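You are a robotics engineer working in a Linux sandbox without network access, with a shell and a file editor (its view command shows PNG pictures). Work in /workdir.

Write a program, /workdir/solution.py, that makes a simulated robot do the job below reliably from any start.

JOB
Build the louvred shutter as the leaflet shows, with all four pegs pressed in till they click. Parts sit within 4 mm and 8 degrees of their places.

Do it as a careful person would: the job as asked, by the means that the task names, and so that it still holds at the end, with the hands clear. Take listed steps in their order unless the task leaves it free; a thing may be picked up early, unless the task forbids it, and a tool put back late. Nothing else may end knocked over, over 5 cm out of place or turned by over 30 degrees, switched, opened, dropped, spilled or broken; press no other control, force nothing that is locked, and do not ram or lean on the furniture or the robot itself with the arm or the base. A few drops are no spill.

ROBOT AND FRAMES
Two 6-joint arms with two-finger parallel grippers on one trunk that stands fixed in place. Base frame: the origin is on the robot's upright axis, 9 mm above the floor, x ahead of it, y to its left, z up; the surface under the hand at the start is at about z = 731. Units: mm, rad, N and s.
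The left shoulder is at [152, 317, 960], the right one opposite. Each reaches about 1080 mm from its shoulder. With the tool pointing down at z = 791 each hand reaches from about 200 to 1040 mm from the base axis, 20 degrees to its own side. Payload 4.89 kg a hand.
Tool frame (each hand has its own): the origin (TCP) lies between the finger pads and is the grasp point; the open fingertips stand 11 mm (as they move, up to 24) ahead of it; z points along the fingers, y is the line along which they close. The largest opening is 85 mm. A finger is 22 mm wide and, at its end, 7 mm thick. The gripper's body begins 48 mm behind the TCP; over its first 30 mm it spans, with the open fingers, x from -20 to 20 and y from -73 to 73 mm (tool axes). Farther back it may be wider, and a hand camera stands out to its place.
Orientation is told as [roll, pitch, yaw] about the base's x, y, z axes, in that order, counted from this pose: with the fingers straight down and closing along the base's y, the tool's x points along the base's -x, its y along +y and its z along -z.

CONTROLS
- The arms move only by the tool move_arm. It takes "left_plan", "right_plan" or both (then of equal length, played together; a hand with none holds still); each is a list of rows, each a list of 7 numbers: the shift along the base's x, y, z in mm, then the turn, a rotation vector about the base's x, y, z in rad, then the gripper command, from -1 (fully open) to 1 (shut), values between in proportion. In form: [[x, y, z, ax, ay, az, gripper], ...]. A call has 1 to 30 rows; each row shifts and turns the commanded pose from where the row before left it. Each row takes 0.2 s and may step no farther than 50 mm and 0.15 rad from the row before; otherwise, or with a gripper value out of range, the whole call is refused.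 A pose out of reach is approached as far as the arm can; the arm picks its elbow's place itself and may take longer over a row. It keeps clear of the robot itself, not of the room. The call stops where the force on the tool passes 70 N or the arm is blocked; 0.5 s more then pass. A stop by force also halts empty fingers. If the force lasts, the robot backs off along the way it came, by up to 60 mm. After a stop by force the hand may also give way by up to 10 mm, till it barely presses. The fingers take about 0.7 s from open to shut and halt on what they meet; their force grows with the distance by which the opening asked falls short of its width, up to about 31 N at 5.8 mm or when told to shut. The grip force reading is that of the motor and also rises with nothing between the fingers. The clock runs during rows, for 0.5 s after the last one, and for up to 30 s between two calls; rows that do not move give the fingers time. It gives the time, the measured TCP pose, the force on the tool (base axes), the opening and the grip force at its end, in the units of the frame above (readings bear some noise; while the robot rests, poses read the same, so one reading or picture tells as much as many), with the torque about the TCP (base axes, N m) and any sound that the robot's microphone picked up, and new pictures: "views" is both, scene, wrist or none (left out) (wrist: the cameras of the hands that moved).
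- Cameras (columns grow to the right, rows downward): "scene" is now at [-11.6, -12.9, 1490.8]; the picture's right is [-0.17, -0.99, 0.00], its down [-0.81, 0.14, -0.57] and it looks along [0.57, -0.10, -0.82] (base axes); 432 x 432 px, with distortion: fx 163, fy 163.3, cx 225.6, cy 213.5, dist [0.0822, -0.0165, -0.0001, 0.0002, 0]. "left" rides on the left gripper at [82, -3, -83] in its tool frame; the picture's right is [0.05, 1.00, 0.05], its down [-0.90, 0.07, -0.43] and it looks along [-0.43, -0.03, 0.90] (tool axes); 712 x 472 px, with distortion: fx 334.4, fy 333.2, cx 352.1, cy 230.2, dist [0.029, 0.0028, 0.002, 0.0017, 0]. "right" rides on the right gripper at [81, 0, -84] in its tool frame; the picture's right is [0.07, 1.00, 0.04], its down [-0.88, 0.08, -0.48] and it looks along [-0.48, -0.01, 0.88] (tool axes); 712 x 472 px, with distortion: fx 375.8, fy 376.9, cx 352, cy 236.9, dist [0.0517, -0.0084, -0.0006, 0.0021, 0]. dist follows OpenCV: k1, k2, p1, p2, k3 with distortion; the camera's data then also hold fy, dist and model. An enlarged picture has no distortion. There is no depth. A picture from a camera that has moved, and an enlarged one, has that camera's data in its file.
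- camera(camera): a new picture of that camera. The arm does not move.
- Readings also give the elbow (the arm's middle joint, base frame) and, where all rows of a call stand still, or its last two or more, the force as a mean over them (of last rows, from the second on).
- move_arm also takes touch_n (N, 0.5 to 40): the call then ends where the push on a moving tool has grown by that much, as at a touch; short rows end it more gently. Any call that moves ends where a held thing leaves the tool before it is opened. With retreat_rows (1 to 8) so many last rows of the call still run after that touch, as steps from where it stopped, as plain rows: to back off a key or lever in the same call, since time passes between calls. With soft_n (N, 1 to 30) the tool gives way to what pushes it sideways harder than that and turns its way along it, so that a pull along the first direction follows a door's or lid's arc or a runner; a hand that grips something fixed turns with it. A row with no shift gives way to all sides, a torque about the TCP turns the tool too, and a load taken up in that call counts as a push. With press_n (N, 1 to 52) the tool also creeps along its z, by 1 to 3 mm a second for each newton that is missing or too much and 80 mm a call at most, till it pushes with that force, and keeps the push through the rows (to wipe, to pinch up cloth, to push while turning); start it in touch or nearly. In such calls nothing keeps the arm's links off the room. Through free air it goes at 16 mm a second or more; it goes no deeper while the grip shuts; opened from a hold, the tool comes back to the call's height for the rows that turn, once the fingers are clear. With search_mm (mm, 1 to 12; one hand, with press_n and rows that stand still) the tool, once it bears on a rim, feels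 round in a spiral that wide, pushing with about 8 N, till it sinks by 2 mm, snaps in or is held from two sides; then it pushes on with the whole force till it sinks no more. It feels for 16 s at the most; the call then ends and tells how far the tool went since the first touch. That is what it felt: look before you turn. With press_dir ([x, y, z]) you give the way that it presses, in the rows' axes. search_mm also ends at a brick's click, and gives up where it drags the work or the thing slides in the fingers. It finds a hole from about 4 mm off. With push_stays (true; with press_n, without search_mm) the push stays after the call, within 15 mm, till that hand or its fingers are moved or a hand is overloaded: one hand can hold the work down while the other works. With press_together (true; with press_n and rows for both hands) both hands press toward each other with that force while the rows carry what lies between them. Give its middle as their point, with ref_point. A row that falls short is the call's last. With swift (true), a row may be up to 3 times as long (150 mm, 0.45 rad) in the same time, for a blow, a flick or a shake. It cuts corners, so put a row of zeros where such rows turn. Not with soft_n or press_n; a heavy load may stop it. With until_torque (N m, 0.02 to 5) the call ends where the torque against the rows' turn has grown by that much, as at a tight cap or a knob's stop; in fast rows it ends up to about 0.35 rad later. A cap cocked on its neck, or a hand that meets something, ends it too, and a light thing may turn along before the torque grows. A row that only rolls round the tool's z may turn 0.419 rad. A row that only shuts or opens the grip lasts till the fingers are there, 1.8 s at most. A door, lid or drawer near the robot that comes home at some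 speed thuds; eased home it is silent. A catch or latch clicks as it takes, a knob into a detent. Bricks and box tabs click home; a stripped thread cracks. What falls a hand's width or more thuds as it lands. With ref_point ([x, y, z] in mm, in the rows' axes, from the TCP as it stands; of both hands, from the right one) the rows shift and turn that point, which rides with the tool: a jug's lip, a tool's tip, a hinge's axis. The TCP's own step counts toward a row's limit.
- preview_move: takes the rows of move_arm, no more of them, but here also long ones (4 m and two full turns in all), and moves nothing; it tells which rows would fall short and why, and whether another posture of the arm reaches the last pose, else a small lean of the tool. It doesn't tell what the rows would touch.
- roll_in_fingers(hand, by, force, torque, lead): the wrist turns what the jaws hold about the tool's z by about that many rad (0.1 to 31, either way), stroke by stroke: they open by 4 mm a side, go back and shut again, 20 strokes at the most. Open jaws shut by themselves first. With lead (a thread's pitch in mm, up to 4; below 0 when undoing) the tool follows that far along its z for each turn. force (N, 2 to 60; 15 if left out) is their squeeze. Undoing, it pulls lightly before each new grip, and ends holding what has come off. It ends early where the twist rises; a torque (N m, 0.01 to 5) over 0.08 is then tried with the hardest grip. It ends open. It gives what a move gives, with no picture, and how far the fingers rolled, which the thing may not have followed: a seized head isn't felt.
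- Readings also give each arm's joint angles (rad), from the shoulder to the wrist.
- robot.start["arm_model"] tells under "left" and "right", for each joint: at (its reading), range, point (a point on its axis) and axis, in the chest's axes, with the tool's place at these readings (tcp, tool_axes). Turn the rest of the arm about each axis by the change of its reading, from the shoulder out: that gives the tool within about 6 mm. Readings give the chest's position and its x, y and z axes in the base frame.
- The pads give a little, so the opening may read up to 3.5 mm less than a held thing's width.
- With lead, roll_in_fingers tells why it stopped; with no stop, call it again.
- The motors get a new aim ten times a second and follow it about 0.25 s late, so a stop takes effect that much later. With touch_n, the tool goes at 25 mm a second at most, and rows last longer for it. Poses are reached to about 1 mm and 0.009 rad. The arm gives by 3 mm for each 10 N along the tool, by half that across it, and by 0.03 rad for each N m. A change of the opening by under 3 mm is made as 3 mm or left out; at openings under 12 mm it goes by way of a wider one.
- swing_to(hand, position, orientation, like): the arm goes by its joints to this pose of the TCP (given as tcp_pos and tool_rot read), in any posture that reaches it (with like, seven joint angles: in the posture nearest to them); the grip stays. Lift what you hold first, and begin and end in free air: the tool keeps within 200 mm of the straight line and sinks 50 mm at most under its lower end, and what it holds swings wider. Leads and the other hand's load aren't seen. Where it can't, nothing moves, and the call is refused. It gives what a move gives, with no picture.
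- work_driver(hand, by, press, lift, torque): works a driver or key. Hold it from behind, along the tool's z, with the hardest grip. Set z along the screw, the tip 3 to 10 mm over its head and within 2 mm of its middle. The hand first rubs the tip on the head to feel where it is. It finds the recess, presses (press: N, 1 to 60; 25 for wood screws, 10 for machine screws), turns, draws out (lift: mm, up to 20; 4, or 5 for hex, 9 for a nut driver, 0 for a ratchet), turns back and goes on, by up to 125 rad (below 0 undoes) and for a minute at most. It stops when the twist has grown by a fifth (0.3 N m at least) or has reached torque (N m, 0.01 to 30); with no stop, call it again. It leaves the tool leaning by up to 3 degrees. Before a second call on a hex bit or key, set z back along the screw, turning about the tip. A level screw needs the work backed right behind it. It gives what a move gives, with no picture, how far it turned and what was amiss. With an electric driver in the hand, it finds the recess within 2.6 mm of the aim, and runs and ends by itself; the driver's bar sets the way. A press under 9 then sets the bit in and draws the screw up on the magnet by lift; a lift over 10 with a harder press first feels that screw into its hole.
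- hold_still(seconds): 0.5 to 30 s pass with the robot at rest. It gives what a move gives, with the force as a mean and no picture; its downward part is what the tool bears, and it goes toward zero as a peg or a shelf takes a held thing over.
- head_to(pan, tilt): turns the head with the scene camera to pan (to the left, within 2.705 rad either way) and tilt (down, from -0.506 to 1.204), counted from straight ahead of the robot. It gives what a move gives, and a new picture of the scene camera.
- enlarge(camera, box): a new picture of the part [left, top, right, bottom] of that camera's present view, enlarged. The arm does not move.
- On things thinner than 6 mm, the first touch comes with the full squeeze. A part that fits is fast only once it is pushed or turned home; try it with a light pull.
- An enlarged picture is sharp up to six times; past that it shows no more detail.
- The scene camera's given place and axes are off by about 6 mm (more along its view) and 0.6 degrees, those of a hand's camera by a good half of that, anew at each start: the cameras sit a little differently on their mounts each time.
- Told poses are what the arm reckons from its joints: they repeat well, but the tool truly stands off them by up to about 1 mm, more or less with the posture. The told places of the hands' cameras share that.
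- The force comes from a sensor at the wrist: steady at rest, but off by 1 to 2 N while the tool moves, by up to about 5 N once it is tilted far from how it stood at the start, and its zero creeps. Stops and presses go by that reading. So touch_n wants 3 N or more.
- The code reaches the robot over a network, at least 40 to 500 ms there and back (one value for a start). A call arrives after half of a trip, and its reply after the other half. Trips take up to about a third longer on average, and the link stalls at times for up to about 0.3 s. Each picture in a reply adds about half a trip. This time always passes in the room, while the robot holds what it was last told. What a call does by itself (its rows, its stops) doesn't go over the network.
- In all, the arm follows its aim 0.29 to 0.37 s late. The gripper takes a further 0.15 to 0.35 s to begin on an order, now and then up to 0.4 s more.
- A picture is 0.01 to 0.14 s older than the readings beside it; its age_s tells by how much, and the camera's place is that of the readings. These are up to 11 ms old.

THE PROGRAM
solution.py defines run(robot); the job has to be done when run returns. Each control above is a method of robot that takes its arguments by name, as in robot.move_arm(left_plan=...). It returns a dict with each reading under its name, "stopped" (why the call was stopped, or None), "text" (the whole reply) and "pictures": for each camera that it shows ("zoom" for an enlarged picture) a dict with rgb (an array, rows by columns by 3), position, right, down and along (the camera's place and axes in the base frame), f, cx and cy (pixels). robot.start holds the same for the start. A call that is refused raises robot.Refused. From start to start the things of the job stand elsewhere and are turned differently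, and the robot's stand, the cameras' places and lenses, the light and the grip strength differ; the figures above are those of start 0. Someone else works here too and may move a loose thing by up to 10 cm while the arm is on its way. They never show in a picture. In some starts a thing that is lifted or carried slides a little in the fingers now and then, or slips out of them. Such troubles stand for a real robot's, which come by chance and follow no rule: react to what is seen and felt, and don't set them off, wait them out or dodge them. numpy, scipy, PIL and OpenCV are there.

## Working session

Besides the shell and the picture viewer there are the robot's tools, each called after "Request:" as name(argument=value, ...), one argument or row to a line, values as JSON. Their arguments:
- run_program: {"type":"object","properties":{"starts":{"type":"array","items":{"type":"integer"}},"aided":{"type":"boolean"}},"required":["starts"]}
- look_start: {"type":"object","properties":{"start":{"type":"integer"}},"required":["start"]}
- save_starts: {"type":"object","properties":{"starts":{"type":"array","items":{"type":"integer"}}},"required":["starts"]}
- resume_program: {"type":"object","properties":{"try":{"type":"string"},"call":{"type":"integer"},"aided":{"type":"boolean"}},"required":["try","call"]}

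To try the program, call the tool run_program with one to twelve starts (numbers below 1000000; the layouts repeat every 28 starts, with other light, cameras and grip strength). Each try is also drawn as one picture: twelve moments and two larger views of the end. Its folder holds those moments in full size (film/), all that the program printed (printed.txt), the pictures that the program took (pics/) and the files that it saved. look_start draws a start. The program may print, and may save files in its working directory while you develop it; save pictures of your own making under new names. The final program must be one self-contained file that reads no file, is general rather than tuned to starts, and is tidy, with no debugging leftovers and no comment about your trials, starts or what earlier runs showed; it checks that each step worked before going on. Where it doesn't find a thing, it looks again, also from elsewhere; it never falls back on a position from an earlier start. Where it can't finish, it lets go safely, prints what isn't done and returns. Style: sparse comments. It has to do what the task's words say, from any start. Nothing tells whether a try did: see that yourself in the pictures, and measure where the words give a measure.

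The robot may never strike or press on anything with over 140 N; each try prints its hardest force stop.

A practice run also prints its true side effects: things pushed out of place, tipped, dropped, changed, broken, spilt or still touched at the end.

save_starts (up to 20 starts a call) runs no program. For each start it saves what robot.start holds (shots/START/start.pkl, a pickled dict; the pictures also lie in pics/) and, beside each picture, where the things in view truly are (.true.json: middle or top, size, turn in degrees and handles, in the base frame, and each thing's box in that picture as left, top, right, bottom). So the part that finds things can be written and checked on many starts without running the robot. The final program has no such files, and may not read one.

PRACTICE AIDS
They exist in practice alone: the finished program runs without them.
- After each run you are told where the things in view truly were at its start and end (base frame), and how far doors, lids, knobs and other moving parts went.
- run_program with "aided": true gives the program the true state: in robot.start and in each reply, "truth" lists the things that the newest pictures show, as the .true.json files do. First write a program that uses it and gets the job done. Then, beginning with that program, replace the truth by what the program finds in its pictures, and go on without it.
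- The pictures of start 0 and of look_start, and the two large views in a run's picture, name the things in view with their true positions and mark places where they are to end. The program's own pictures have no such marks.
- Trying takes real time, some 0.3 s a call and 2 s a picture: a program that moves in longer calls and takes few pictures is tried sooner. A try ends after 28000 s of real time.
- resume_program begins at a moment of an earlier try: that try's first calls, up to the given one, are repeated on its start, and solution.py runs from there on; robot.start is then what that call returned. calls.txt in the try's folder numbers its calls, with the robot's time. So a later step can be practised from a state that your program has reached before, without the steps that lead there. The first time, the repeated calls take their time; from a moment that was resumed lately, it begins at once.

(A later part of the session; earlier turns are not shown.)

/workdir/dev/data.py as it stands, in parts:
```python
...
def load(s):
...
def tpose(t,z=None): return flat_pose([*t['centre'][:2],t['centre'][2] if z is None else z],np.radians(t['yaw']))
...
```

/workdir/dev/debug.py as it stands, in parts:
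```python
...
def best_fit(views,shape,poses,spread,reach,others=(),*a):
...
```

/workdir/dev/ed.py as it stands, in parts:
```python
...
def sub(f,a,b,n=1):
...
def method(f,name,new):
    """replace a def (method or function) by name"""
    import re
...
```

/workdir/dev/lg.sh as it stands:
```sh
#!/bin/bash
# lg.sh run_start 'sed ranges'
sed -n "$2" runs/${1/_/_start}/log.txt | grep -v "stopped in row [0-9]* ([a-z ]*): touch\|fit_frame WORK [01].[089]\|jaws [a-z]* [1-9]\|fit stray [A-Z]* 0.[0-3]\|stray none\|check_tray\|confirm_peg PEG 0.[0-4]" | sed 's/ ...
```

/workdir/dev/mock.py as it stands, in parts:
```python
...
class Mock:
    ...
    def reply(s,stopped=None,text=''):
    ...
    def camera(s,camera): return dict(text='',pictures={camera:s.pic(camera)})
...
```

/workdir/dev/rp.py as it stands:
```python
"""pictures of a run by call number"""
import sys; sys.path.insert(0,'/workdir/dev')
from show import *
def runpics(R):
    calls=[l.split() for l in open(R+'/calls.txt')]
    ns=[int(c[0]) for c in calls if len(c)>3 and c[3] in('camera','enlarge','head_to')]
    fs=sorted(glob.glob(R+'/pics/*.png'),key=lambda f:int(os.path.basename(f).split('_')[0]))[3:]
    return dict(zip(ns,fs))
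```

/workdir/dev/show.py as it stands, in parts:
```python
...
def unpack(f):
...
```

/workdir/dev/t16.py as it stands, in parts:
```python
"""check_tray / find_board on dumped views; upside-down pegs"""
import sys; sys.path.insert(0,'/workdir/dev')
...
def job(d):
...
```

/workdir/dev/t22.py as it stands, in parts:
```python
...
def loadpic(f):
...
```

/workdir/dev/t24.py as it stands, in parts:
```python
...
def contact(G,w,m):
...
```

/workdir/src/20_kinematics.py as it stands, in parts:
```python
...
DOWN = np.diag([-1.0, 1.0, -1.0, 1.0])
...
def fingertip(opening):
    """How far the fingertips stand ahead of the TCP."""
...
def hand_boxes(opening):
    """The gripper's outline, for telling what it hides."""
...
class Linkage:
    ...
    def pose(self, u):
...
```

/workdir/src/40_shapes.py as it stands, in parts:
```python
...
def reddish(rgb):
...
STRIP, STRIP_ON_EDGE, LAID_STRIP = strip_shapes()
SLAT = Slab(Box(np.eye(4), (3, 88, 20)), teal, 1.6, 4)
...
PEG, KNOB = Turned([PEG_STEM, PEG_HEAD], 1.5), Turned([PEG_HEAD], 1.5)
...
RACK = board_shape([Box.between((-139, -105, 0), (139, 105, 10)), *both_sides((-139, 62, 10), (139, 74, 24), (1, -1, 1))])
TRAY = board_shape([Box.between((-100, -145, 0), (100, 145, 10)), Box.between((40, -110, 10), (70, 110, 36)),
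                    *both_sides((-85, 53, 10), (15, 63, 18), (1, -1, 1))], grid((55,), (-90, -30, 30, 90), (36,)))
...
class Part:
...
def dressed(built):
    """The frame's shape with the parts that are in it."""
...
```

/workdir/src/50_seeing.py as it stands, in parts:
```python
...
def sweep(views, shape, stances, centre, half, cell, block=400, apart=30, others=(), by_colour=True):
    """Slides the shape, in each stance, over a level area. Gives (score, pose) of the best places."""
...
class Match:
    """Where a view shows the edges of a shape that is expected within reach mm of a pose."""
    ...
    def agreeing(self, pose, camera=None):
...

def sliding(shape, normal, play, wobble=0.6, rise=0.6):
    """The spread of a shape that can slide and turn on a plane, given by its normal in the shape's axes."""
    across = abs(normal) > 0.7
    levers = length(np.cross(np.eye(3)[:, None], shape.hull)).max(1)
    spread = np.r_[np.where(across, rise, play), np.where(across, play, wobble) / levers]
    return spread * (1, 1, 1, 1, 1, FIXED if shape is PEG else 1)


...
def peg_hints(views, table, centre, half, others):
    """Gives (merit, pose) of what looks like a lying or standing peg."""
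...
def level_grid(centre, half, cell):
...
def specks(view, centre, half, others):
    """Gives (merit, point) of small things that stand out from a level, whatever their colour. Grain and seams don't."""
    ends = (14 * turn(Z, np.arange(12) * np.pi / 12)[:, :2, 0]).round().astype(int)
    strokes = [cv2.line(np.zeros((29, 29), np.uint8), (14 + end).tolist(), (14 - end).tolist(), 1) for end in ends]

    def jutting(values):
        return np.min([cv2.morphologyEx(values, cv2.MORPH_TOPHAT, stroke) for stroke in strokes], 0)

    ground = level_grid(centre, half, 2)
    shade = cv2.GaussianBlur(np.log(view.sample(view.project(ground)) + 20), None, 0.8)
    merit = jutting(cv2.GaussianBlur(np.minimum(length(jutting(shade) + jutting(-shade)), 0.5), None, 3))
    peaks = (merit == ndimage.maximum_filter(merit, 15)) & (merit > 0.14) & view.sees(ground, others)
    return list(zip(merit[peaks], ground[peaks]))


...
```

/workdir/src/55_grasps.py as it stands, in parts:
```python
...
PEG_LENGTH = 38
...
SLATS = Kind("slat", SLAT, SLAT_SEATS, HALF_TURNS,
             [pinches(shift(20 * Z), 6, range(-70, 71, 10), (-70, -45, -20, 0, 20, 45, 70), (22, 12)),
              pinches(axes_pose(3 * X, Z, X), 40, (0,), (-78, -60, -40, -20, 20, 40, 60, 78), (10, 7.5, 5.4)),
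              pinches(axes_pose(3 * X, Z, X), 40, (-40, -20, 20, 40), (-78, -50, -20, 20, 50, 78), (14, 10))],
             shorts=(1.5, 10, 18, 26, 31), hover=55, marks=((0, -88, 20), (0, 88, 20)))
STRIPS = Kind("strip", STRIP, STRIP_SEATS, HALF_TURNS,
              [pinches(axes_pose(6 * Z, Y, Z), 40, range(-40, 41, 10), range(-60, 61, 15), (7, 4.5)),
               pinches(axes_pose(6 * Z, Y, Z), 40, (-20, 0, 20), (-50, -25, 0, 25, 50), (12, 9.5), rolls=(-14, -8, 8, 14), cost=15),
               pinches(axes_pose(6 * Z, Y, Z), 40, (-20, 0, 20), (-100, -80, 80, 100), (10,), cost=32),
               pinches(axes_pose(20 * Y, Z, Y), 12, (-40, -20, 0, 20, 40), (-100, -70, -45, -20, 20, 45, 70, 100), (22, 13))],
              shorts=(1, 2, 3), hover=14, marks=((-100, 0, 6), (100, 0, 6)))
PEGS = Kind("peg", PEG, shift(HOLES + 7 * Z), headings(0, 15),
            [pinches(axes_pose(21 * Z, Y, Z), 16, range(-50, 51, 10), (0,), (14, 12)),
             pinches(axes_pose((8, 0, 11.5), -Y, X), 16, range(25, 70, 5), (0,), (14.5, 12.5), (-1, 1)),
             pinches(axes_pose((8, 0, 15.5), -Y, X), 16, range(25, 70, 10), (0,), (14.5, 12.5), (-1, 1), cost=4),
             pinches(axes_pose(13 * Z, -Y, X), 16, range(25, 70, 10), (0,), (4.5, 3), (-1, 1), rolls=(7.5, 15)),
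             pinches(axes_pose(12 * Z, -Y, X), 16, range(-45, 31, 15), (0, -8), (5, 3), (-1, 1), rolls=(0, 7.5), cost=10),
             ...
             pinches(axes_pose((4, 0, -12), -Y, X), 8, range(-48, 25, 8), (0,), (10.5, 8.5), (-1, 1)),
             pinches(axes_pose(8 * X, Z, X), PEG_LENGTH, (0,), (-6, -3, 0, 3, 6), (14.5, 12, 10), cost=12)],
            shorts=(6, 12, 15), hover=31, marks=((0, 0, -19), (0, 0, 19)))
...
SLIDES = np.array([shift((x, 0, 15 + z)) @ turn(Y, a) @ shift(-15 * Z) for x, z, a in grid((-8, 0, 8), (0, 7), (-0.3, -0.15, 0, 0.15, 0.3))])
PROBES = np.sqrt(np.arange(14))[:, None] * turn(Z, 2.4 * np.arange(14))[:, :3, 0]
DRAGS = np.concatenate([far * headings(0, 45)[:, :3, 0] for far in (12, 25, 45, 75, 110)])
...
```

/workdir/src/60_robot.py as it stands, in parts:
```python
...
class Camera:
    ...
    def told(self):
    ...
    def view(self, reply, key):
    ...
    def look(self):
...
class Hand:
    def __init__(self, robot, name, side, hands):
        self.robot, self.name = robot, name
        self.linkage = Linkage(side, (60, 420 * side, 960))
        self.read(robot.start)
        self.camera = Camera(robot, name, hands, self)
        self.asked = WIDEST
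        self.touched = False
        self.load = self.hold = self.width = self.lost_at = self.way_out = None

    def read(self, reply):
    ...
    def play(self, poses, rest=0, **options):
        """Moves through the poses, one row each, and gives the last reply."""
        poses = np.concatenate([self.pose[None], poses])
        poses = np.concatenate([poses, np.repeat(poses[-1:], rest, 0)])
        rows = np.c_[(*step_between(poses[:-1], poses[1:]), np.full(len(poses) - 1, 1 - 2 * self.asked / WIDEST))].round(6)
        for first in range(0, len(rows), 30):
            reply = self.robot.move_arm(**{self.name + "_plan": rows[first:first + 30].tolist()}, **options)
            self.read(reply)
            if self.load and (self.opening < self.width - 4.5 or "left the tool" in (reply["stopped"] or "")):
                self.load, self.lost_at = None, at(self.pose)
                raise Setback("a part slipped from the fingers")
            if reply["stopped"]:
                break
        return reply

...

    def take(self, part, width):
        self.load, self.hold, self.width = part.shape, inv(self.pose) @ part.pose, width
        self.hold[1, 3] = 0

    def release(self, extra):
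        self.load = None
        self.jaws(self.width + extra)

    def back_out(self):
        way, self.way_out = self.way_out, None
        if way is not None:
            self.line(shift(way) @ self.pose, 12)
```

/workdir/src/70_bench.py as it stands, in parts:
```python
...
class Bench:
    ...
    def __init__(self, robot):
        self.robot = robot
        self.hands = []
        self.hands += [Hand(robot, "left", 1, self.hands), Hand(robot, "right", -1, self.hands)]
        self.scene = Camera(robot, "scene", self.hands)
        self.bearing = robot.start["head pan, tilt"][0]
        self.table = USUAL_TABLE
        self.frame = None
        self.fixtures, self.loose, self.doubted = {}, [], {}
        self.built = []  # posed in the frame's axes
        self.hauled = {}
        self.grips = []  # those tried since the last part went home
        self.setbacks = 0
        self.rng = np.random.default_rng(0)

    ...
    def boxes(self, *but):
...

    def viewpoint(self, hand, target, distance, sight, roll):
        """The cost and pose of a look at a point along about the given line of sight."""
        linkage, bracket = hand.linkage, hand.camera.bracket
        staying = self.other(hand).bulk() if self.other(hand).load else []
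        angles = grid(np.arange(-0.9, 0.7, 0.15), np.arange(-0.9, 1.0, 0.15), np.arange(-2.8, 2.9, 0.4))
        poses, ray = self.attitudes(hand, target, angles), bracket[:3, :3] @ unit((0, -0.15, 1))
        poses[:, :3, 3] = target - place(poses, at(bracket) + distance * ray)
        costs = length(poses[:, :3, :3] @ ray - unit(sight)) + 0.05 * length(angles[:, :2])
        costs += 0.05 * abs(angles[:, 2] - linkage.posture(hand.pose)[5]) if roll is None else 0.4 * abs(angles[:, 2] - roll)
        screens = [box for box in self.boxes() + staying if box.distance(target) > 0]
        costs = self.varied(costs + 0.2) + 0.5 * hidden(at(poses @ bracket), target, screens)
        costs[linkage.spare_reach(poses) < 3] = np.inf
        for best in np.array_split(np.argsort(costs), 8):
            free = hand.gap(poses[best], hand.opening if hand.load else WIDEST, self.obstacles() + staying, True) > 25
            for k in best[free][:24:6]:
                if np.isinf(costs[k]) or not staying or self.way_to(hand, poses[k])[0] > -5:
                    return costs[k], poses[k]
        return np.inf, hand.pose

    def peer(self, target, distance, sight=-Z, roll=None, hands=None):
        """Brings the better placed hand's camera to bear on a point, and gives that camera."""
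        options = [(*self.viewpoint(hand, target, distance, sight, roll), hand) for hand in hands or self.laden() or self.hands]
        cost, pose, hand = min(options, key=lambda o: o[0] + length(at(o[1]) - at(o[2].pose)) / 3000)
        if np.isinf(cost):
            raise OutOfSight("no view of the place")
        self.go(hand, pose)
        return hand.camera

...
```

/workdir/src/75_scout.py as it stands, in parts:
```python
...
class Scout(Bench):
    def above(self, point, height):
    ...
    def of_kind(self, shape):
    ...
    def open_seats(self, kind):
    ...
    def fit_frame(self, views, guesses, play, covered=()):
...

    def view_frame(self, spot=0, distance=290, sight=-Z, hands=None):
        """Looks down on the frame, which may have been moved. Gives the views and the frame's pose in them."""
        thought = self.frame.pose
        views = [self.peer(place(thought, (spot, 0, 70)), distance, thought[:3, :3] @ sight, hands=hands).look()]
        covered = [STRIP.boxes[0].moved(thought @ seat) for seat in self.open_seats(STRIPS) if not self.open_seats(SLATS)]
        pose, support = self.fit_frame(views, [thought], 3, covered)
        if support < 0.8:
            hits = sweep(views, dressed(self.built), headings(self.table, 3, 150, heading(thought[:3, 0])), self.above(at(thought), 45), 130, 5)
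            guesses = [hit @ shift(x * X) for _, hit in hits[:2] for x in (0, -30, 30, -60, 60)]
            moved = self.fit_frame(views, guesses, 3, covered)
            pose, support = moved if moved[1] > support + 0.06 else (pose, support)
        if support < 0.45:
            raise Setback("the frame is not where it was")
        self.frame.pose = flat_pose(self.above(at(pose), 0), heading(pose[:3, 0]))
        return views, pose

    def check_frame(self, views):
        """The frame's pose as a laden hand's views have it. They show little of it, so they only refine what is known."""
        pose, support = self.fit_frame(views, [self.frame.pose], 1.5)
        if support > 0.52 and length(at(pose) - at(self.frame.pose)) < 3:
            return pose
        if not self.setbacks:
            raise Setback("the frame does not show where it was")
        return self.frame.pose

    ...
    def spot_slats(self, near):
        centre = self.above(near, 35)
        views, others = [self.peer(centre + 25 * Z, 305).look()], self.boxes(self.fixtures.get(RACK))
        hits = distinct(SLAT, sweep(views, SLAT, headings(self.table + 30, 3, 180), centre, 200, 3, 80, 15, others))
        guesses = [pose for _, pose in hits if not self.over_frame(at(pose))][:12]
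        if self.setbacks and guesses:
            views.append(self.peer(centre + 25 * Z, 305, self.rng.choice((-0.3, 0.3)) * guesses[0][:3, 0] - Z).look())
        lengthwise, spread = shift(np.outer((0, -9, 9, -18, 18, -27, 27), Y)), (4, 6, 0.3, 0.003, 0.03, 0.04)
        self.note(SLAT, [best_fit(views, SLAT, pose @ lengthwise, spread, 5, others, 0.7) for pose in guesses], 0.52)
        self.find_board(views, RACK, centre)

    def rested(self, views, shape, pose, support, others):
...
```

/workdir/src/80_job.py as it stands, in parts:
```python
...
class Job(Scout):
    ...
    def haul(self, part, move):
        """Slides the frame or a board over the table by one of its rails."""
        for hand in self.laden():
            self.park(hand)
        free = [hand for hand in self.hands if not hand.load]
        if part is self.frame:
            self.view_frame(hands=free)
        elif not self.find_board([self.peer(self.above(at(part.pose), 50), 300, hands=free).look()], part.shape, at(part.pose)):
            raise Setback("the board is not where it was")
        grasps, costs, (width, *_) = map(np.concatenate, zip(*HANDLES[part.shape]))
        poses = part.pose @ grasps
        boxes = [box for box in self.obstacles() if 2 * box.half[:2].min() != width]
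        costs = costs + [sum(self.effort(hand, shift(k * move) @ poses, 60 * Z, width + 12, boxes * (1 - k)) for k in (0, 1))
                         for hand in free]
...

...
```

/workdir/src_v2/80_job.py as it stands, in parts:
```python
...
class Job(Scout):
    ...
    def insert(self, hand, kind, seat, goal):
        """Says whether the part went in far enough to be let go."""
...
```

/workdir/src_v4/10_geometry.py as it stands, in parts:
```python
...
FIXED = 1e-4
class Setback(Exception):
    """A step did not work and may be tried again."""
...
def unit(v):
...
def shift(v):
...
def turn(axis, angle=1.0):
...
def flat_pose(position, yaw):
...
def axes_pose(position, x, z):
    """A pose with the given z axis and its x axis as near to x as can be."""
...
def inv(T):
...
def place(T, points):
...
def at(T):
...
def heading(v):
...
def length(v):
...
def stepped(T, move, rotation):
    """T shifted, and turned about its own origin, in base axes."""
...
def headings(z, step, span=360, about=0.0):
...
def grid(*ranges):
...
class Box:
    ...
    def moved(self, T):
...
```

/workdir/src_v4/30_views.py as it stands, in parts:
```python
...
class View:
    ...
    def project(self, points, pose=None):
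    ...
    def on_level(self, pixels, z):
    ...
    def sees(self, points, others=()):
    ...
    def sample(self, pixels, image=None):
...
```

```bash
cd /workdir && dev/lg.sh 023_394 '305,328p'; echo; dev/lg.sh 023_407 '376,402p'; echo; dev/lg.sh 023_405 '290,308p'; echo; dev/lg.sh 023_404 '317,333p'
```

```text
[443] fit fit_frame WORK 0.76 d [-0.1 0.3 1. ] r[ 0. 0. -0.1] 
[443] fit fit_frame WORK 0.76 d [-0.1 0.3 1. ] r[ 0. 0. -0.1] 
[445] fit sitting PEG 0.93 d [ 0.7 1.4 11.5] r[-0.8 0. 0. ] true [-0.5 -0.7 2.5]
[448] feel left [ -0. -0.4 -16.9] F[0.5 0. 0.6]
[449] ! right ['heard: snap'] F [-13.8, -4.1, 53.8] op 0.0
[449] play PRESS [ 735.2 -150.3 835.6] F[-13.8 -4.1 53.8] op 0.0 {'stopped': None, 'heard': 'snap'}
[451] fill DONE 13
[451] plan_pick right [ 765.2 -446.4 762.4] grasp 1 [-14.3 0. 33. ] w16 tilt 44 cam [ 0.6 -0.5 -0.6]
[455] fit close_in PEG 0.76 d [ 0.5 0. -0.5] r[-0.1 -1.6 0. ] true [-0.2 -0.7 0.8]
[458] jaws right 0 -> 15.6 at [ 783.3 -474.3 776.2] tilt 43 cam [ 0.6 -0.5 -0.6]
[460] fit check_hold PEG 0.57 d [-0.3 0.1 -0.1] r[-0.3 -1.3 -0. ] true [-0.5 -2. 0.4]
[463] fit check_hold PEG 0.88 d [ 0.1 -0.6 -0.1] r[ 0.5 -0.4 0. ] true [ 0.1 -1.4 0.2]
[465] fit insert_peg STRIP 0.32 d [-0. 0.7 0.6] r[ 1.9 -0.1 0.5] true [-0.1 -0.9 0.2]
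[467] feel left [ 0.6 -0.1 -6.9] F[-0.2 0.6 0.4] load [99.1 97.1 74.1]
[470] feel left [ 0.3 -0.4 -6.8] F[0.4 0.6 1. ] load [98.3 98.1 73.9]
[473] feel left [ 0.2 -0.4 -6.9] F[-0.2 0.6 0.8] load [99. 96. 74.]
[476] SETBACK play a part slipped from the fingers

[558] fit measure_hold PEG 0.00 d [ 0. -0. -0.] r[ 0. -0. 0.] true [-0.1 0.4 4.1]
[561] jaws right 0 -> 16.1 at [645.4 226.4 880. ] tilt 49 cam [-0.7 -0.4 -0.5]
[564] fit check_hold PEG 0.85 d [-0.7 -0.6 -0.1] r[0.2 2.7 0. ] true [ 1. -0.2 4.5]
[568] fit check_hold PEG 0.92 d [-0. 0.4 -0.4] r[-0.8 0. 0. ] true [1. 0.2 4.8]
[570] fit insert_peg STRIP 0.90 d [0.6 0.4 0.2] r[-0.5 -0.1 0.2] true [-0.1 0.7 0.5]
[573] feel left [-0.2 -0.2 -4.7] F[1.4 0.2 1.5] load [101.6 94.9 59.4]
[577] fit fit_frame WORK 0.77 d [ 0.1 -0.1 0.2] r[ 0. -0. -0.1] 
[577] fit fit_frame WORK 0.77 d [ 0.1 -0.1 0.2] r[ 0. 0. -0.1] 
[579] fit sitting PEG 0.91 d [ 0.7 2.7 19.4] r[-1. -1.7 0. ] true [ 0. 0.5 -2.3]
[581] feel left [ -0.2 -0.5 -19.7] F[0.7 0. 3.2]
[582] play PRESS [905.1 14. 841.4] F[-4.6 0.9 52.1] op 0.0 {'stopped': None}
[584] feel left [ 0. -1. -14.7] F[ 0.8 -0.1 2.6]
[584] SETBACK fill the peg did not click
[591] fit sitting PEG 0.94 d [ 0.4 1.8 13. ] r[-0.6 -1.7 -0. ] true [ 0.4 0.2 -0.5]
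[593] feel left [ -0.5 -0.1 -14.6] F[0.3 0. 1.5]
[594] play PRESS [902.8 13. 837.3] F[-10.9 -4. 51.5] op 0.0 {'stopped': None}

[461] fit check_hold PEG 0.87 d [-0.1 -0.4 -0.6] r[ 0.2 -0.9 0. ] true [ 1.7 0.2 -0. ]
[464] fit check_hold PEG 0.70 d [-1. 0.6 -2. ] r[ 0.6 10. -0. ] true [0.5 0.9 4. ]
[466] fit measure_hold PEG 0.80 d [12.4 0.7 -3.2] r[ 0.2 -16.3 0.1] true [0.2 0.7 0.9]
[466] fit measure_hold PEG 0.79 d [-0. 0.1 -0.1] r[-0.5 0. 0. ] true [0.2 0.6 1. ]
[466] fit measure_hold PEG 0.98 d [-0.1 -0.1 -0.1] r[ 0.1 -0.1 0. ] true [0.3 0.7 1.1]
[468] fit fit_frame WORK 0.48 d [-0. 1.6 -0.9] r[-0. -0. 0.1] 
[468] SETBACK bring the frame does not show where it was
[470] fit fit_frame WORK 0.75 d [ 0.2 0.2 -0.3] r[-0. 0. -0.] 
[470] fit fit_frame WORK 0.75 d [ 0.2 0.2 -0.3] r[-0. 0. -0.] 
[471] fit check_hold PEG 0.98 d [ 0.1 -0.4 -0.8] r[ 0.1 -1.2 0. ] true [1.7 0.2 1.8]
[473] fit measure_hold PEG 0.82 d [13.9 -0.4 -3.7] r[ -0.1 -17.6 0. ] true [0.3 0.2 1.2]
[473] fit measure_hold PEG 0.80 d [ 0.2 -0. 0.1] r[0.2 1.2 0. ] true [0.2 0.2 1.2]
[473] fit measure_hold PEG 0.94 d [-0.1 0. -0.2] r[ 0.1 -0.3 -0. ] true [0.3 0.2 1.3]
[476] fit check_hold PEG 0.69 d [-0.2 0.1 -2.5] r[-0.1 13.9 0. ] true [-2.4 0.4 3. ]
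[478] fit measure_hold PEG 0.78 d [10.7 0.1 -3.9] r[ -0.3 -16.5 0.1] true [-0. 0.4 0.9]
[478] fit measure_hold PEG 0.77 d [0. 0. 0.] r[-0.2 -0.2 -0. ] true [-0.1 0.3 0.9]
[478] fit measure_hold PEG 0.95 d [-0. -0.1 -0.1] r[ 0.2 -0.4 0. ] true [-0. 0.4 1. ]
[480] fit fit_frame WORK 0.48 d [-0.2 1.1 -0.8] r[-0. -0. 0.1] 
[481] fit insert_peg STRIP 0.96 d [-0.5 -0.5 -0.1] r[ 0.6 -0. 0. ] true [ 0.1 -0. 0.8]

[443] fill DONE 13
[443] plan_pick right [ 634.7 -236. 742.6] grasp 30 [19.7 0. 19.7] w16 tilt 35 cam [-0.6 0.6 0.6]
[447] fit close_in PEG 0.39 d [-0.2 1.1 0.5] r[ 7.5 -0.5 -0. ] true [-0.4 -0.5 0.5]
[447] SETBACK pick the part is not where it was
[449] fit fit_frame WORK 0.71 d [-0.2 -0.2 -0.1] r[-0. -0. -0.] 
[449] fit fit_frame WORK 0.71 d [-0.2 -0.2 -0.1] r[-0. -0. -0.] 
[451] fit fit_frame WORK 0.70 d [ 0.1 0.5 -0.1] r[-0. -0. 0.] 
[451] fit fit_frame WORK 0.70 d [ 0.1 0.5 -0.1] r[-0. -0. 0.] 
[453] fit sitting PEG 0.12 d [-2.8 0.1 2.4] r[-0.1 -1.2 -0. ] true [ 3.4 -192.9 -2.9]
[459] fit confirm_peg PEG 0.76 d [33.7 -0. -3.8] r[ 0.1 1.5 -0. ] true [1.8 0. 0.2]
[459] find PEG missing 0 [ 635 -237 744]
[459] plan_pick right [ 634.9 -236.9 743.8] grasp 34 [19.2 0. 20.9] w16 tilt 40 cam [-0.5 0.5 0.6]
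[463] fit close_in PEG 0.37 d [-0.1 0.9 -0.3] r[ 8.2 -0.7 0. ] true [-1.7 -0.8 0.7]
[463] SETBACK pick the part is not where it was
[465] fit fit_frame WORK 0.72 d [ 0.2 -0.3 -0. ] r[ 0. -0.1 0. ] 
[465] fit fit_frame WORK 0.72 d [ 0.2 -0.3 -0. ] r[ 0. -0.1 0. ] 
[467] fit fit_frame WORK 0.71 d [ 0.1 -0. 0.2] r[-0. -0. -0.] 
```

```bash
cd /workdir && sed -n '100,124p;154,174p' src/40_shapes.py; dev/lg.sh 023_407 '402,412p'; cat dev/ed.py; sed -n 1,40p dev/t19.py | cut -c1-220
```

```text
            clear = np.ones(len(p), bool)
            for other in map(flat, rings):
                side, to = np.roll(other, -1, 0) - other, flat(p + 0.5 * out)[:, None] - other
                left = side[:, 0] * to[..., 1] > side[:, 1] * to[..., 0]
                clear &= left.any(1) & ~left.all(1)
            rows.append(np.stack([p, np.cross(out, unit(eye - p)), out], 1)[clear])
        return np.concatenate(rows)


def both_sides(low, high, mirror):
    return [Box.between(low, high), Box.between(np.multiply(low, mirror), np.multiply(high, mirror))]


def frame_shape():
    boxes = (both_sides((136, -120, 0), (160, 120, 46), (-1, 1, 1))
             + both_sides((-136, 76, 0), (136, 116.5, RAIL_TOP), (1, -1, 1))
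             + both_sides((-136, 116.5, 0), (136, 120, 46), (1, -1, 1)))
    teeth = [(seat[0, 3] + x, y, RAIL_TOP) for seat in SLAT_SEATS for x, y in ((6.7, 76), (6.7, 89), (19.3, 89), (19.3, 76))]
    side = np.array([(-136, 76, RAIL_TOP), *teeth, (136, 76, RAIL_TOP)])
    window = rim([*side, *side[::-1] * (1, -1, 1)], 6)
    window[abs(window[:, 0, 0]) > 135.9, 0, 2] = 46
    outer = face_rim(Box.between((-160, -120, 0), (160, 120, 46)), Z, 6)
    return Solid(boxes, white, [window, outer, *map(hole_rim, HOLES)])




class Part:
    def __init__(self, shape, pose):
        self.shape, self.pose = shape, pose

    def boxes(self):
        return [box.moved(self.pose) for box in self.shape.boxes]


def head(peg):
    return place(peg, 11 * Z)


def dressed(built):
    """The frame's shape with the parts that are in it."""
    strips = [np.concatenate([place(part.pose, LAID_STRIP.edges[:, :1]), LAID_STRIP.edges[:, 1:] @ part.pose[:3, :3].T], 1)
              for part in built if part.shape is STRIP]
    return Solid(FRAME.boxes + [box for part in built for box in part.boxes()], white, [FRAME.edges, *strips])


[594] play PRESS [902.8 13. 837.3] F[-10.9 -4. 51.5] op 0.0 {'stopped': None}
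[595] ! right ['heard: snap'] F [-1.8, -1.4, 9.0] op 0.0
[596] feel left [-0.1 -0.4 -4. ] F[ 1. -0.4 3.3]
[597] fill DONE 14
[605] jaws right 0 -> 12.1 at [ 824.4 -269.9 769.7] tilt 0 cam [-1. -0. 0.]
[608] haul RACK [75.5 22.9 -0. ] -> [ 0.5 -0.1 0. ]
import glob
def sub(f,a,b,n=1):
    f=glob.glob(f'/workdir/src/{f}*')[0] if f.isdigit() else f
    s=open(f).read(); assert a in s,(f,a); open(f,'w').write(s.replace(a,b,n))
def method(f,name,new):
    """replace a def (method or function) by name"""
    import re
    f=glob.glob(f'/workdir/src/{f}*')[0] if f.isdigit() else f
    s=open(f).read(); m=re.search(r'^( *)def '+name+r'\(.*?\n(?=\n*(?:\1(?! )\S|\S|\Z))',s,re.S|re.M); assert m,name
    open(f,'w').write(s[:m.start()]+new.lstrip('\n')+s[m.end():] if new else s[:m.start()]+s[m.end():].lstrip('\n'))
"""stray on dumps"""
import sys; sys.path.insert(0,'/workdir/dev')
from t16 import *
def one(f):
    d=unpack(f); j=job(d); t0=time.time(); info=[]
    r=j.rested
    def rested(views,shape,pose,support,others):
        P=r(views,shape,pose,support,others); info.append(f"sup {support:.2f} free z {pose[2,3]-j.table:.1f} n {pose[2,:3]} "+('SNAP %.2f'%fit(views,shape,P,np.full(6,1e-4),1.2,others)[1] if P is not pose else '')); retu
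    j.rested=rested
    P=j.stray(d['views'],d['shape'],at(d['pose']))
    c=[t for t in d['truth'] or [] if t['name'].endswith(d['name'].lower()) and all(length(at(p.pose)-t['centre'])>8 for p in d['parts'])]
    if P is None: return f"{f[5:-10]} none {[(round(length((t['centre']-at(d['pose']))[:2])),t['tilt']) for t in c]}"
    t=min(c,key=lambda t:length(at(P)-t['centre']),default=None)
    return f"{f[5:-10]} {d['name']} {info[0]} "+(f"err {(at(P)-t['centre']).round(1)} ft {(np.array(t['foot_top_z'])-j.table).round()} tilt {t['tilt']}" if t else 'NO TRUTH')
if __name__=='__main__':
    from multiprocessing import Pool
    for r in Pool(2).imap(one,sys.argv[1:]): print(r,flush=True)
```

```bash
cd /workdir && export OMP_NUM_THREADS=1 OPENBLAS_NUM_THREADS=1 && cp -r src src_v5 && cat > dev/t25.py <<'E'
"""features of peg hints in search pictures (true / false)"""
import sys; sys.path.insert(0,'/workdir/dev')
from t22 import *
from t16 import job
import re
def one(R):
    try: L=open(R+'/log.txt').read().split('\n')
    except: return []
    a=[int(l[1:].split()[0]) for l in L if 'fill DONE 10' in l]; b=[int(l[1:].split()[0]) for l in L if 'find PEG' in l]
    if not a or not b: return []
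    fs=sorted(glob.glob(R+'/f*.pkl'),key=lambda s:int(s.split('/f')[1].split('_')[0])); num=lambda s:int(s.split('/f')[1].split('_')[0])
    P=runpics(R); calls={int(c[0]):c[3] for c in map(str.split,open(R+'/calls.txt')) if len(c)>3 and c[0].isdigit()}
    out=[]; marks=[int(l[1:].split()[0]) for l in L if 'fill DONE' in l or 'fit sitting' in l]
    spans=[(max(m for m in marks if m<e),e) for e in b]; spans=spans[:1]+[s for s in spans[1:] if s[1]-s[0]>90][:1-(spans[0][1]-spans[0][0]>90)]
    for n0,n1 in spans:
        lo=0 if n0==spans[0][0] else n0
        pegs=[t['centre'] for f in fs if lo<=num(f)<=n1+8 for t in pickle.load(open(f,'rb'))['truth'] or [] if t['name']=='wooden peg']
        if not pegs: continue
        pegs=np.unique(np.array(pegs),axis=0)
        j=job(unpack([f for f in fs if num(f)>n0][0])); j.loose=[]; others=j.boxes(); home=at(j.fixtures.get(TRAY,j.frame).pose)
        if RACK not in j.fixtures:
            t=[t for f in fs[:12] for t in pickle.load(open(f,'rb'))['truth'] or [] if t['name']=='slat board']
            if t: j.fixtures[RACK]=Part(RACK,tpose(t[0],j.table)); others=j.boxes()
        for n in range(n0+1,n1+1):
            if n not in P: continue
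            v=loadpic(P[n]); scene=v.pose[2,3]>1400
            if calls[n]!='camera' and not scene: continue
            if not scene:
                hand=j.hands['right' in P[n]]; T=v.told@inv(hand.camera.bracket); v.blinds=[Box(b.pose,b.half+4).moved(T) for b in hand_boxes(85)]
            c=v.on_level(v.size/2+(0,0 if scene else -50),j.table+(0 if scene else 60)); half=(330,260) if scene else 250 if n<n0+4 else 160
            for m,p in peg_hints([v],j.table,c,half,others):
                if m>.1: out.append((R[5:],n,'Hs' if scene else 'H',m,length((pegs-at(p))[:,:2]).min(),length(at(p)-home),0,0,at(p)))
            for m,p in sorted(specks(v,j.above(c,12),half,others),key=lambda h:-h[0])[:25]:
                red=np.percentile(reddish(v.sample(v.project(level_grid(p,7,1.5)))),75)
                sup=0
                if not scene and red>.1:
                    lying=flat_pose((0,0,j.table+12),np.radians(np.arange(0,360,15)))@turn(Y,np.pi/2)
                    g=[q for _,q in sweep([v],PEG,lying,p,14,1,100,3,others)[:3]]
                    sup=best_fit([v],PEG,g,(2,2,2,.15,.15,FIXED),2,others)[1] if g else 0
                out.append((R[5:],n,'Ss' if scene else 'S',m,length((pegs-p)[:,:2]).min(),length(p-home),red,sup,p))
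    return out
if __name__=='__main__':
    from multiprocessing import Pool
    r=sum(Pool(2).map(one,sorted(glob.glob('runs/018*')+glob.glob('runs/02[03]*')),1),[]); pickle.dump(r,open('v/hints.pkl','wb')); print(len(r))
E
time python3 dev/t25.py
```

```text
2139
real	2m49.272s
user	5m9.578s
sys	0m3.056s
```

```bash
cd /workdir && python3 - <<'E'
import pickle,numpy as np
np.set_printoptions(precision=2,suppress=True,linewidth=200)
r=pickle.load(open('v/hints.pkl','rb'))
for k in('H','Hs','S','Ss'):
    a=np.array([x[3:8] for x in r if x[2]==k]); t=a[a[:,1]<22]; f=a[a[:,1]>45]
    print(k,len(t),len(f))
    for i,nm in((0,'merit'),(3,'red'),(4,'sup'),(2,'dist')):
        if a[:,i].any(): print('  ',nm,'T',np.percentile(t[:,i],(0,5,10,25,50,75)),'F',np.percentile(f[:,i],(25,50,75,90,95,99)))
a=np.array([x[3:8] for x in r if x[2]=='S']); t=a[a[:,1]<22]; f=a[a[:,1]>45]
ramp=lambda v,l,h:np.clip((v-l)/(h-l),0,1)
for nm,g in dict(m=lambda a:a[:,0],mr=lambda a:a[:,0]*ramp(a[:,3],.1,.7),mrs=lambda a:a[:,0]*ramp(a[:,3],.1,.7)*a[:,4]).items():
    print(nm,np.percentile(g(t),(0,5,10,25,50)),[int((g(f)>q).sum()) for q in np.percentile(g(t),(0,5,10,25,50))])
print([(x[0],x[2],round(float(x[3]),2),round(float(x[6]),2),round(float(x[7]),2)) for x in r if x[0][-3:]=='395' and x[4]<22 and x[5]>500][:8])
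import collections
print(collections.Counter(x[0] for x in r if x[2]=='S' and x[4]>45 and x[3]*ramp(x[6],.1,.7)>.2))
print(collections.Counter((x[0],x[2]) for x in r if x[2][0]=='H' and x[4]>45 and x[3]>.2))
E
```

```text
H 217 289
   merit T [0.1  0.11 0.13 0.19 0.37 0.69] F [0.12 0.14 0.16 0.22 0.25 0.29]
   dist T [ 48.32  64.94  67.25  71.28  89.24 161.52] F [  95.58  574.45  689.4   738.65  948.16 1041.31]
Hs 86 458
   merit T [0.1  0.12 0.14 0.19 0.31 0.47] F [0.12 0.16 0.2  0.24 0.28 0.41]
   dist T [ 49.58  60.89  68.32  83.37 138.47 207.74] F [ 290.47  563.28  709.4   957.68 1079.99 1273.84]
S 76 405
   merit T [0.16 0.17 0.19 0.25 0.3  0.34] F [0.16 0.18 0.22 0.27 0.3  0.35]
   red T [0.32 0.84 0.92 1.22 1.46 1.73] F [0.   0.   0.64 1.23 1.41 3.4 ]
   sup T [0.3  0.33 0.38 0.44 0.56 0.7 ] F [0.   0.   0.29 0.39 0.47 0.62]
   dist T [ 47.5   57.05  64.06  89.59 154.88 187.14] F [ 226.53  343.75  488.44  908.83  971.85 1047.11]
Ss 38 478
   merit T [0.15 0.18 0.2  0.25 0.31 0.35] F [0.15 0.18 0.22 0.26 0.28 0.33]
   red T [0.77 1.14 1.21 1.39 1.77 2.19] F [0.   0.56 1.28 2.43 2.98 4.64]
   dist T [ 53.73  75.06  90.15 142.56 200.29 750.38] F [ 292.2   495.61  702.51 1175.23 1264.78 1336.77]
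m [0.16 0.17 0.19 0.25 0.3 ] [286, 238, 175, 62, 24]
mr [0.09 0.16 0.17 0.25 0.3 ] [141, 79, 63, 19, 7]
mrs [0.05 0.08 0.1  0.12 0.17] [96, 28, 16, 9, 2]
[('023_start395', 'Hs', 0.16, 0.0, 0.0), ('023_start395', 'Ss', 0.33, 2.66, 0.0), ('023_start395', 'S', 0.31, 1.48, 0.43), ('023_start395', 'S', 0.31, 1.46, 0.44), ('023_start395', 'S', 0.34, 1.34, 0.3)]
Counter({'018_start311': 11, '023_start395': 9, '023_start405': 4, '018_start318': 3, '023_start410': 3, '020_start349': 2, '023_start409': 2, '020_start340': 1, '020_start342': 1, '020_start352': 1, '023_start402': 1, '023_start407': 1, '023_start419': 1})
Counter({('023_start419', 'Hs'): 15, ('018_start311', 'Hs'): 12, ('023_start394', 'Hs'): 11, ('018_start311', 'H'): 9, ('020_start338', 'Hs'): 8, ('023_start395', 'H'): 8, ('023_start407', 'Hs'): 8, ('018_start327', 'Hs'): 7, ('018_start334', 'Hs'): 7, ('023_start395', 'Hs'): 6, ('023_start404', 'Hs'): 6, ('020_start352', 'Hs'): 5, ('018_start329', 'Hs'): 4, ('020_start340', 'Hs'): 4, ('018_start325', 'Hs'): 3, ('020_start340', 'H'): 3, ('020_start342', 'H'): 3, ('023_start405', 'H'): 3, ('018_start318', 'H'): 2, ('018_start319', 'H'): 2, ('020_start349', 'Hs'): 2, ('023_start402', 'Hs'): 2, ('023_start405', 'Hs'): 2, ('023_start409', 'Hs'): 2, ('023_start409', 'H'): 2, ('023_start410', 'H'): 2, ('018_start318', 'Hs'): 1, ('018_start329', 'H'): 1, ('020_start338', 'H'): 1, ('020_start352', 'H'): 1, ('023_start394', 'H'): 1, ('023_start410', 'Hs'): 1, ('023_start419', 'H'): 1})
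```

```bash
cd /workdir && python3 - <<'E'
import sys; sys.path.insert(0,'dev')
from ed import *
# specks: brown ones only
sub('50','''    """Gives (merit, point) of small things that stand out from a level, whatever their colour. Grain and seams don't."""''',
 '''    """Gives (merit, point) of small brown things that stand out from a level, even a brown one. Grain and seams don't."""''')
sub('50','''    shade = cv2.GaussianBlur(np.log(view.sample(view.project(ground)) + 20), None, 0.8)
    merit = jutting(cv2.GaussianBlur(np.minimum(length(jutting(shade) + jutting(-shade)), 0.5), None, 3))
    peaks = (merit == ndimage.maximum_filter(merit, 15)) & (merit > 0.14) & view.sees(ground, others)
''','''    colours = view.sample(view.project(ground))
    shade = cv2.GaussianBlur(np.log(colours + 20), None, 0.8)
    merit = jutting(cv2.GaussianBlur(np.minimum(length(jutting(shade) + jutting(-shade)), 0.5), None, 3))
    peaks = (merit == ndimage.maximum_filter(merit, 15)) & (merit > 0.14) & view.sees(ground, others)
    merit *= ramp(ndimage.percentile_filter(reddish(colours), 75, 7), 0, 0.7)
''')
# grasps
method('55','pinches','''
def pinches(face, width, tilts, offsets, depths, sides=(1,), rolls=(0,), cost=0, by_corner=False):
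    """Tool poses, costs and widths for gripping, across its x, a face that looks along its z.

    The offsets place the fingers' middle line on the face, or else their lowest corner.
    """
    tilt, offset, depth, side, roll = grid(np.radians(tilts), offsets, depths, sides, np.radians(rolls)).T
    sunk = (depth - 11 * abs(np.sin(tilt))) / np.cos(tilt)
    aim = offset - by_corner * (sunk * np.sin(tilt) - 11 * np.sign(tilt) * np.cos(tilt))
    attitudes = turn(Y, roll) @ turn(X, tilt) @ turn(Z, side * np.pi / 2) @ DOWN
    costs = cost + (offset / 45) ** 2 + 2.5 * (1 - depth / depths[0]) + 50 * abs(roll)
    return face @ shift(np.outer(aim, Y)) @ attitudes @ shift(np.outer(sunk - fingertip(width), Z)), costs, np.full(len(costs), width)


def peg_pinches(face, width, *args, **options):
    """Of some pinches, those whose pads cover enough of a peg's head or stem, the scantier at a higher cost."""
    poses, costs, widths = pinches(face, width, *args, **options)
    axis = place(inv(poses), np.outer(np.arange(5, 16.5, 0.5) if width == 16 else np.arange(-15, 5, 0.5), Z))
    covered = ((abs(axis[..., 0]) < 10) & (axis[..., 2] < fingertip(width) - 1)).sum(1) / 2
    return tuple(values[covered > 2] for values in (poses, costs + np.maximum(6.5 - covered, 0), widths))
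''')
s=open('src/55_grasps.py').read()
a=s.index('            [pinches(axes_pose(21 * Z, Y, Z), 16'); b=s.index('             pinches(axes_pose(8 * X, Z, X), PEG_LENGTH')
s=s[:a]+'''            [peg_pinches(axes_pose(21 * Z, Y, Z), 16, range(-50, 51, 10), (0,), (14, 12)),
             peg_pinches(axes_pose((8, 0, 11.5), -Y, X), 16, range(25, 70, 5), (0,), (14.5, 12.5), (-1, 1)),
             peg_pinches(axes_pose((8, 0, 15.5), -Y, X), 16, range(25, 70, 10), (0,), (14.5,), (-1, 1), cost=4),
             peg_pinches(axes_pose(12 * Z, -Y, X), 16, range(-45, 61, 15), (-2.5, 2), (5, 3), (-1, 1), (0, 7.5), cost=6, by_corner=True),
             peg_pinches(axes_pose(-19 * Z, Y, -Z), 8, range(-40, 41, 20), (0,), (14, 11)),
             peg_pinches(axes_pose(-12 * Z, -Y, X), 8, range(-60, 16, 15), (0,), (4.5, 3), (-1, 1), (0, 7.5), cost=4, by_corner=True),
             peg_pinches(axes_pose((4, 0, -12), -Y, X), 8, range(-48, 25, 8), (0,), (10.5, 8.5), (-1, 1)),
'''+s[b:]
s=s.replace("PROBES = np.sqrt(np.arange(14))[:, None]","PROBES = 1.6 * np.sqrt(np.arange(14))[:, None]")
open('src/55_grasps.py','w').write(s)
E
cat > dev/t26.py <<'E'
import sys; sys.path.insert(0,'/workdir/dev')
from t24 import *
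print(len(PEGS.grasps))
# do stem grips keep clear of the head?
ring=np.array([(8*np.cos(a),8*np.sin(a),z) for a in np.arange(0,6.3,.1) for z in (5,10,16)]); ring=ring[abs(ring[:,1])>3.5]
for k,(G,w,c) in enumerate(zip(PEGS.grasps,PEGS.widths,PEGS.costs)):
    if w==8:
        p=place(inv(G),ring); gap=np.maximum(abs(p[:,0])-11,p[:,2]-fingertip(8)).min()
        if gap<2: print(k,'head gap',round(gap,1),at(G),np.degrees(np.arcsin(G[2,2])).round(),end=' | ')
c=np.array([contact(G,w,0) if w<20 else 9 for G,w in zip(PEGS.grasps,PEGS.widths)]); print(np.percentile(c,(0,10,50)),PEGS.costs[:22])
E
python3 dev/t26.py
```

```text
293
212 head gap -1.5 [ 21.99   0.   -14.59] 30.0 | 213 head gap -1.4 [ 21.8   -2.87 -14.59] 30.0 | 214 head gap -1.5 [ 21.99   0.   -14.59] 30.0 | 215 head gap -1.4 [ 21.8   -2.87 -14.59] 30.0 | 216 head gap -0.2 [ 23.49   0.   -14.59] 30.0 | 217 head gap -0.6 [ 23.29  -3.07 -14.59] 30.0 | 218 head gap -0.2 [ 23.49   0.   -14.59] 30.0 | 219 head gap -0.6 [ 23.29  -3.07 -14.59] 30.0 | 220 head gap -3.5 [21.76  0.   -7.65] 15.0 | 221 head gap -3.4 [21.57 -2.84 -7.65] 15.0 | 222 head gap -3.5 [21.76  0.   -7.65] 15.0 | 223 head gap -3.4 [21.57 -2.84 -7.65] 15.0 | 224 head gap -3.4 [23.26  0.   -7.65] 15.0 | 225 head gap -3.4 [23.06 -3.04 -7.65] 15.0 | 226 head gap -3.4 [23.26  0.   -7.65] 15.0 | 227 head gap -3.4 [23.06 -3.04 -7.65] 15.0 | [3.75 4.8  8.  ] [0.   4.36 0.5  4.36 1.   3.86 0.5  3.36 0.   2.36 0.   0.86 0.   2.36 0.5  3.36 1.   3.86 0.5  4.36 0.   4.36]
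```

```bash
cd /workdir && python3 - <<'E'
import sys; sys.path.insert(0,'dev')
from ed import *
method('55','peg_pinches','''
def peg_pinches(face, width, *args, **options):
    """Of some pinches, those whose pads cover enough of a peg's head or of its stem alone, the scantier at a higher cost."""
    poses, costs, widths = pinches(face, width, *args, **options)

    def under_pads(points, margin):
        x, _, z = np.moveaxis(place(inv(poses), points), -1, 0)
        return (np.minimum(11 - abs(x), fingertip(width) - z) > margin).sum(1)

    covered = under_pads(np.outer(np.arange(5, 16.5, 0.5) if width == 16 else np.arange(-15, 5, 0.5), Z), 1) / 2
    good = (covered > 2) & ((width == 16) | (under_pads(grid(range(-7, 8), (0,), (5,)), -1.5) == 0))
    return poses[good], (costs + np.maximum(6.5 - covered, 0))[good], widths[good]
''')
sub('55',"8, range(-60, 16, 15), (0,), (4.5, 3), (-1, 1), (0, 7.5), cost=4, by_corner=True)","8, range(-60, 16, 15), (0, 5), (4.5, 3), (-1, 1), (0, 7.5), cost=4, by_corner=True)")

# hand
sub('60','''        self.touched = False
''','''        self.touched = self.clicked = False
''')
sub('60','''            self.read(reply)
            if self.load and''','''            self.read(reply)
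            self.clicked |= "snap" in str(reply.get("heard"))
            if self.load and''')
method('60','take','''
    def take(self, part, width):
        self.load, self.width = part.shape, width
        self.hold = self.squared(inv(self.pose) @ part.pose)

    def squared(self, hold):
        """The nearest hold in which the part lies true between the pads."""
        closing = hold[1, :3]
        gripped = unit(closing * (1, 1, 0)) if self.load is PEG and self.width != PEG_LENGTH else unit(closing.round())
        return stepped(hold, -hold[1, 3] * Y, np.cross(hold[:3, :3] @ gripped, Y))

    def accept(self, pose):
        """The hold for a pose in which the part was seen, less what the pads rule out."""
        hold = inv(self.pose) @ pose
        askew = length(place(hold, self.load.hull) - place(self.squared(hold), self.load.hull)).max()
        return hold if askew < (2.5 if self.load is PEG else 1.5) else self.squared(hold)
''')

# bench
sub('70','''    def viewpoint(self, hand, target, distance, sight, roll):
        """The cost and pose of a look at a point along about the given line of sight."""''','''    def viewpoint(self, hand, target, distance, sight, roll, wide):
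        """The cost and pose of a look at a point along about a line of sight, with a direction along the picture's width."""''')
sub('70','''        screens = [box''','''        costs += 0.5 * length(np.cross(poses[:, :3, 1], wide))
        screens = [box''')
sub('70','''roll=None, hands=None):''','''roll=None, hands=None, wide=0 * X):''')
sub('70','''distance, sight, roll), hand)''','''distance, sight, roll, wide), hand)''')
sub('70','''        self.setbacks = 0
''','''        self.barren = []  # where a close look showed no peg
        self.setbacks = 0
''')

# scout
method('75','view_frame','''
    def view_frame(self, spot=0, distance=290, sight=-Z, hands=None):
        """Looks down on the frame, which may have been moved. Gives the views and the frame's pose in them."""
        thought, whole = self.frame.pose, not self.open_seats(SLATS)
        view = self.peer(place(thought, (spot, 0, 70)), distance, thought[:3, :3] @ sight, None, hands, whole * thought[:3, 0]).look()
        covered = [STRIP.boxes[0].moved(thought @ seat) for seat in self.open_seats(STRIPS) if whole]
        shape, (pose, support) = dressed(self.built), self.fit_frame([view], [thought], 3, covered)
        if support < 0.8:
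            hits = sweep([view], shape, headings(self.table, 3, 150, heading(thought[:3, 0])), self.above(at(thought), 45), 130, 5)
            guesses = [hit @ shift(x * X) for _, hit in hits[:2] for x in (0, -30, 30, -60, 60)]
            moved, better = self.fit_frame([view], guesses, 3, covered)
            if better > support + 0.06 and agreement([view], shape, moved) > agreement([view], shape, pose):
                pose, support = moved, better
        if support < 0.45:
            raise Setback("the frame is not where it was")
        self.frame.pose = flat_pose(self.above(at(pose), 0), heading(pose[:3, 0]))
        return [view], pose
''')
sub('50','''def sliding(shape''','''def agreement(views, shape, pose, others=()):
    """How many points of a shape's outline the views confirm."""
    return sum(Match(view, shape, pose, 1.2, others).agreeing(pose).sum() for view in views)


def sliding(shape''')
sub('75','''        if not self.setbacks:
            raise Setback("the frame does not show where it was")''','''        if not self.setbacks or support < 0.4 - 0.1 * self.setbacks:
            raise Setback("the frame does not show where it was")''')
method('75','find_board','''
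    def find_board(self, views, shape, near, guesses=()):
        known = self.fixtures.get(shape)
        others, spread = self.boxes(known), (5, 5, 0.5, FIXED, FIXED, 0.03)
        hits = sweep(views, shape, headings(self.table, 3), self.above(near, 20), 130, 3, 260, 8, others)
        pose, support = best_fit(views, shape, [*guesses, *(p for _, p in hits[:6])] + ([known.pose] if known else []), spread, 5, others)
        if support > 0.3 and shape is RACK:
            pose, support = best_fit(views, shape, pose @ shift(np.outer(range(-45, 46, 9), X)), spread, 5, others)
        if support > 0.5:
            self.fixtures.setdefault(shape, Part(shape, pose)).pose = pose
        return support > 0.5
''')
sub('75','''        self.find_board(views, RACK, centre)
''','''        racked = [part.pose for part in self.of_kind(SLAT)]
        rows = [flat_pose(self.above(np.mean(at(np.array(racked)), 0), 0), heading(pose[:3, 0])) for pose in racked[:1]]
        self.find_board(views, RACK, centre, [row @ shift(x * X) for row in rows for x in range(-126, 127, 18)])
''')
E
python3 dev/t26.py; cat > dev/t27.py <<'E'
"""rack from slats"""
import sys; sys.path.insert(0,'/workdir/dev')
from t16 import *
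for f in sorted(glob.glob('runs/02*/f*find_board.pkl')):
    d=unpack(f)
    if d['name']!='RACK': continue
    j=job(d); racked=[p.pose for p in j.of_kind(SLAT)]; known=j.fixtures.get(RACK)
    rows=[flat_pose(j.above(np.mean(at(np.array(racked)),0),0),heading(pose[:3,0])) for pose in racked[:1]]
    P,s=best_fit(d['views'],RACK,[row@shift(x*X) for row in rows for x in range(-126,127,18)],(5,5,.5,FIXED,FIXED,.03),5,j.boxes(known))
    t=[t['centre'] for t in d['truth'] if t['name']=='slat board']
    print(f[5:22],len(racked),known is not None,f"{d['sup']:.2f} {s:.2f}",(at(P)-t[0]).round(1) if t and P is not None else '')
E
OMP_NUM_THREADS=1 python3 dev/t27.py
```

```text
289
[3.75 4.75 7.75] [0.   4.36 0.5  4.36 1.   3.86 0.5  3.36 0.   2.36 0.   0.86 0.   2.36 0.5  3.36 1.   3.86 0.5  4.36 0.   4.36]
020_start338/f041 8 False 0.23 0.77 [ -0.1   0.7 -14.2]
020_start338/f085 4 False 0.29 0.28 [ 17.    8.9 -13.1]
020_start341/f042 8 False 0.23 0.73 [  0.4   0.4 -13.3]
020_start341/f065 7 False 0.23 0.64 [  0.2   0.9 -13.2]
020_start341/f119 4 False 0.18 0.63 [ -21.9 -130.4  -12.1]
020_start341/f291 0 False 0.24 -1.00 
020_start345/f041 8 False 0.18 0.70 [  0.   -1.3 -12.8]
020_start351/f041 8 False 0.46 0.76 [  0.5  -0.1 -13.7]
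020_start352/f041 8 False 0.35 0.76 [  1.    0.3 -12.8]
020_start352/f107 5 False 0.31 0.63 [ 50.2   7.6 -12.6]
023_start395/f042 8 False 0.29 0.82 [  0.2   1.  -14. ]
023_start407/f043 6 False 0.28 0.77 [  1.5   1.5 -13.3]
023_start419/f042 8 False 0.33 0.77 [  0.2   0.  -13.9]
023_start419/f084 7 False 0.25 0.84 [  0.7   0.2 -14.4]
```

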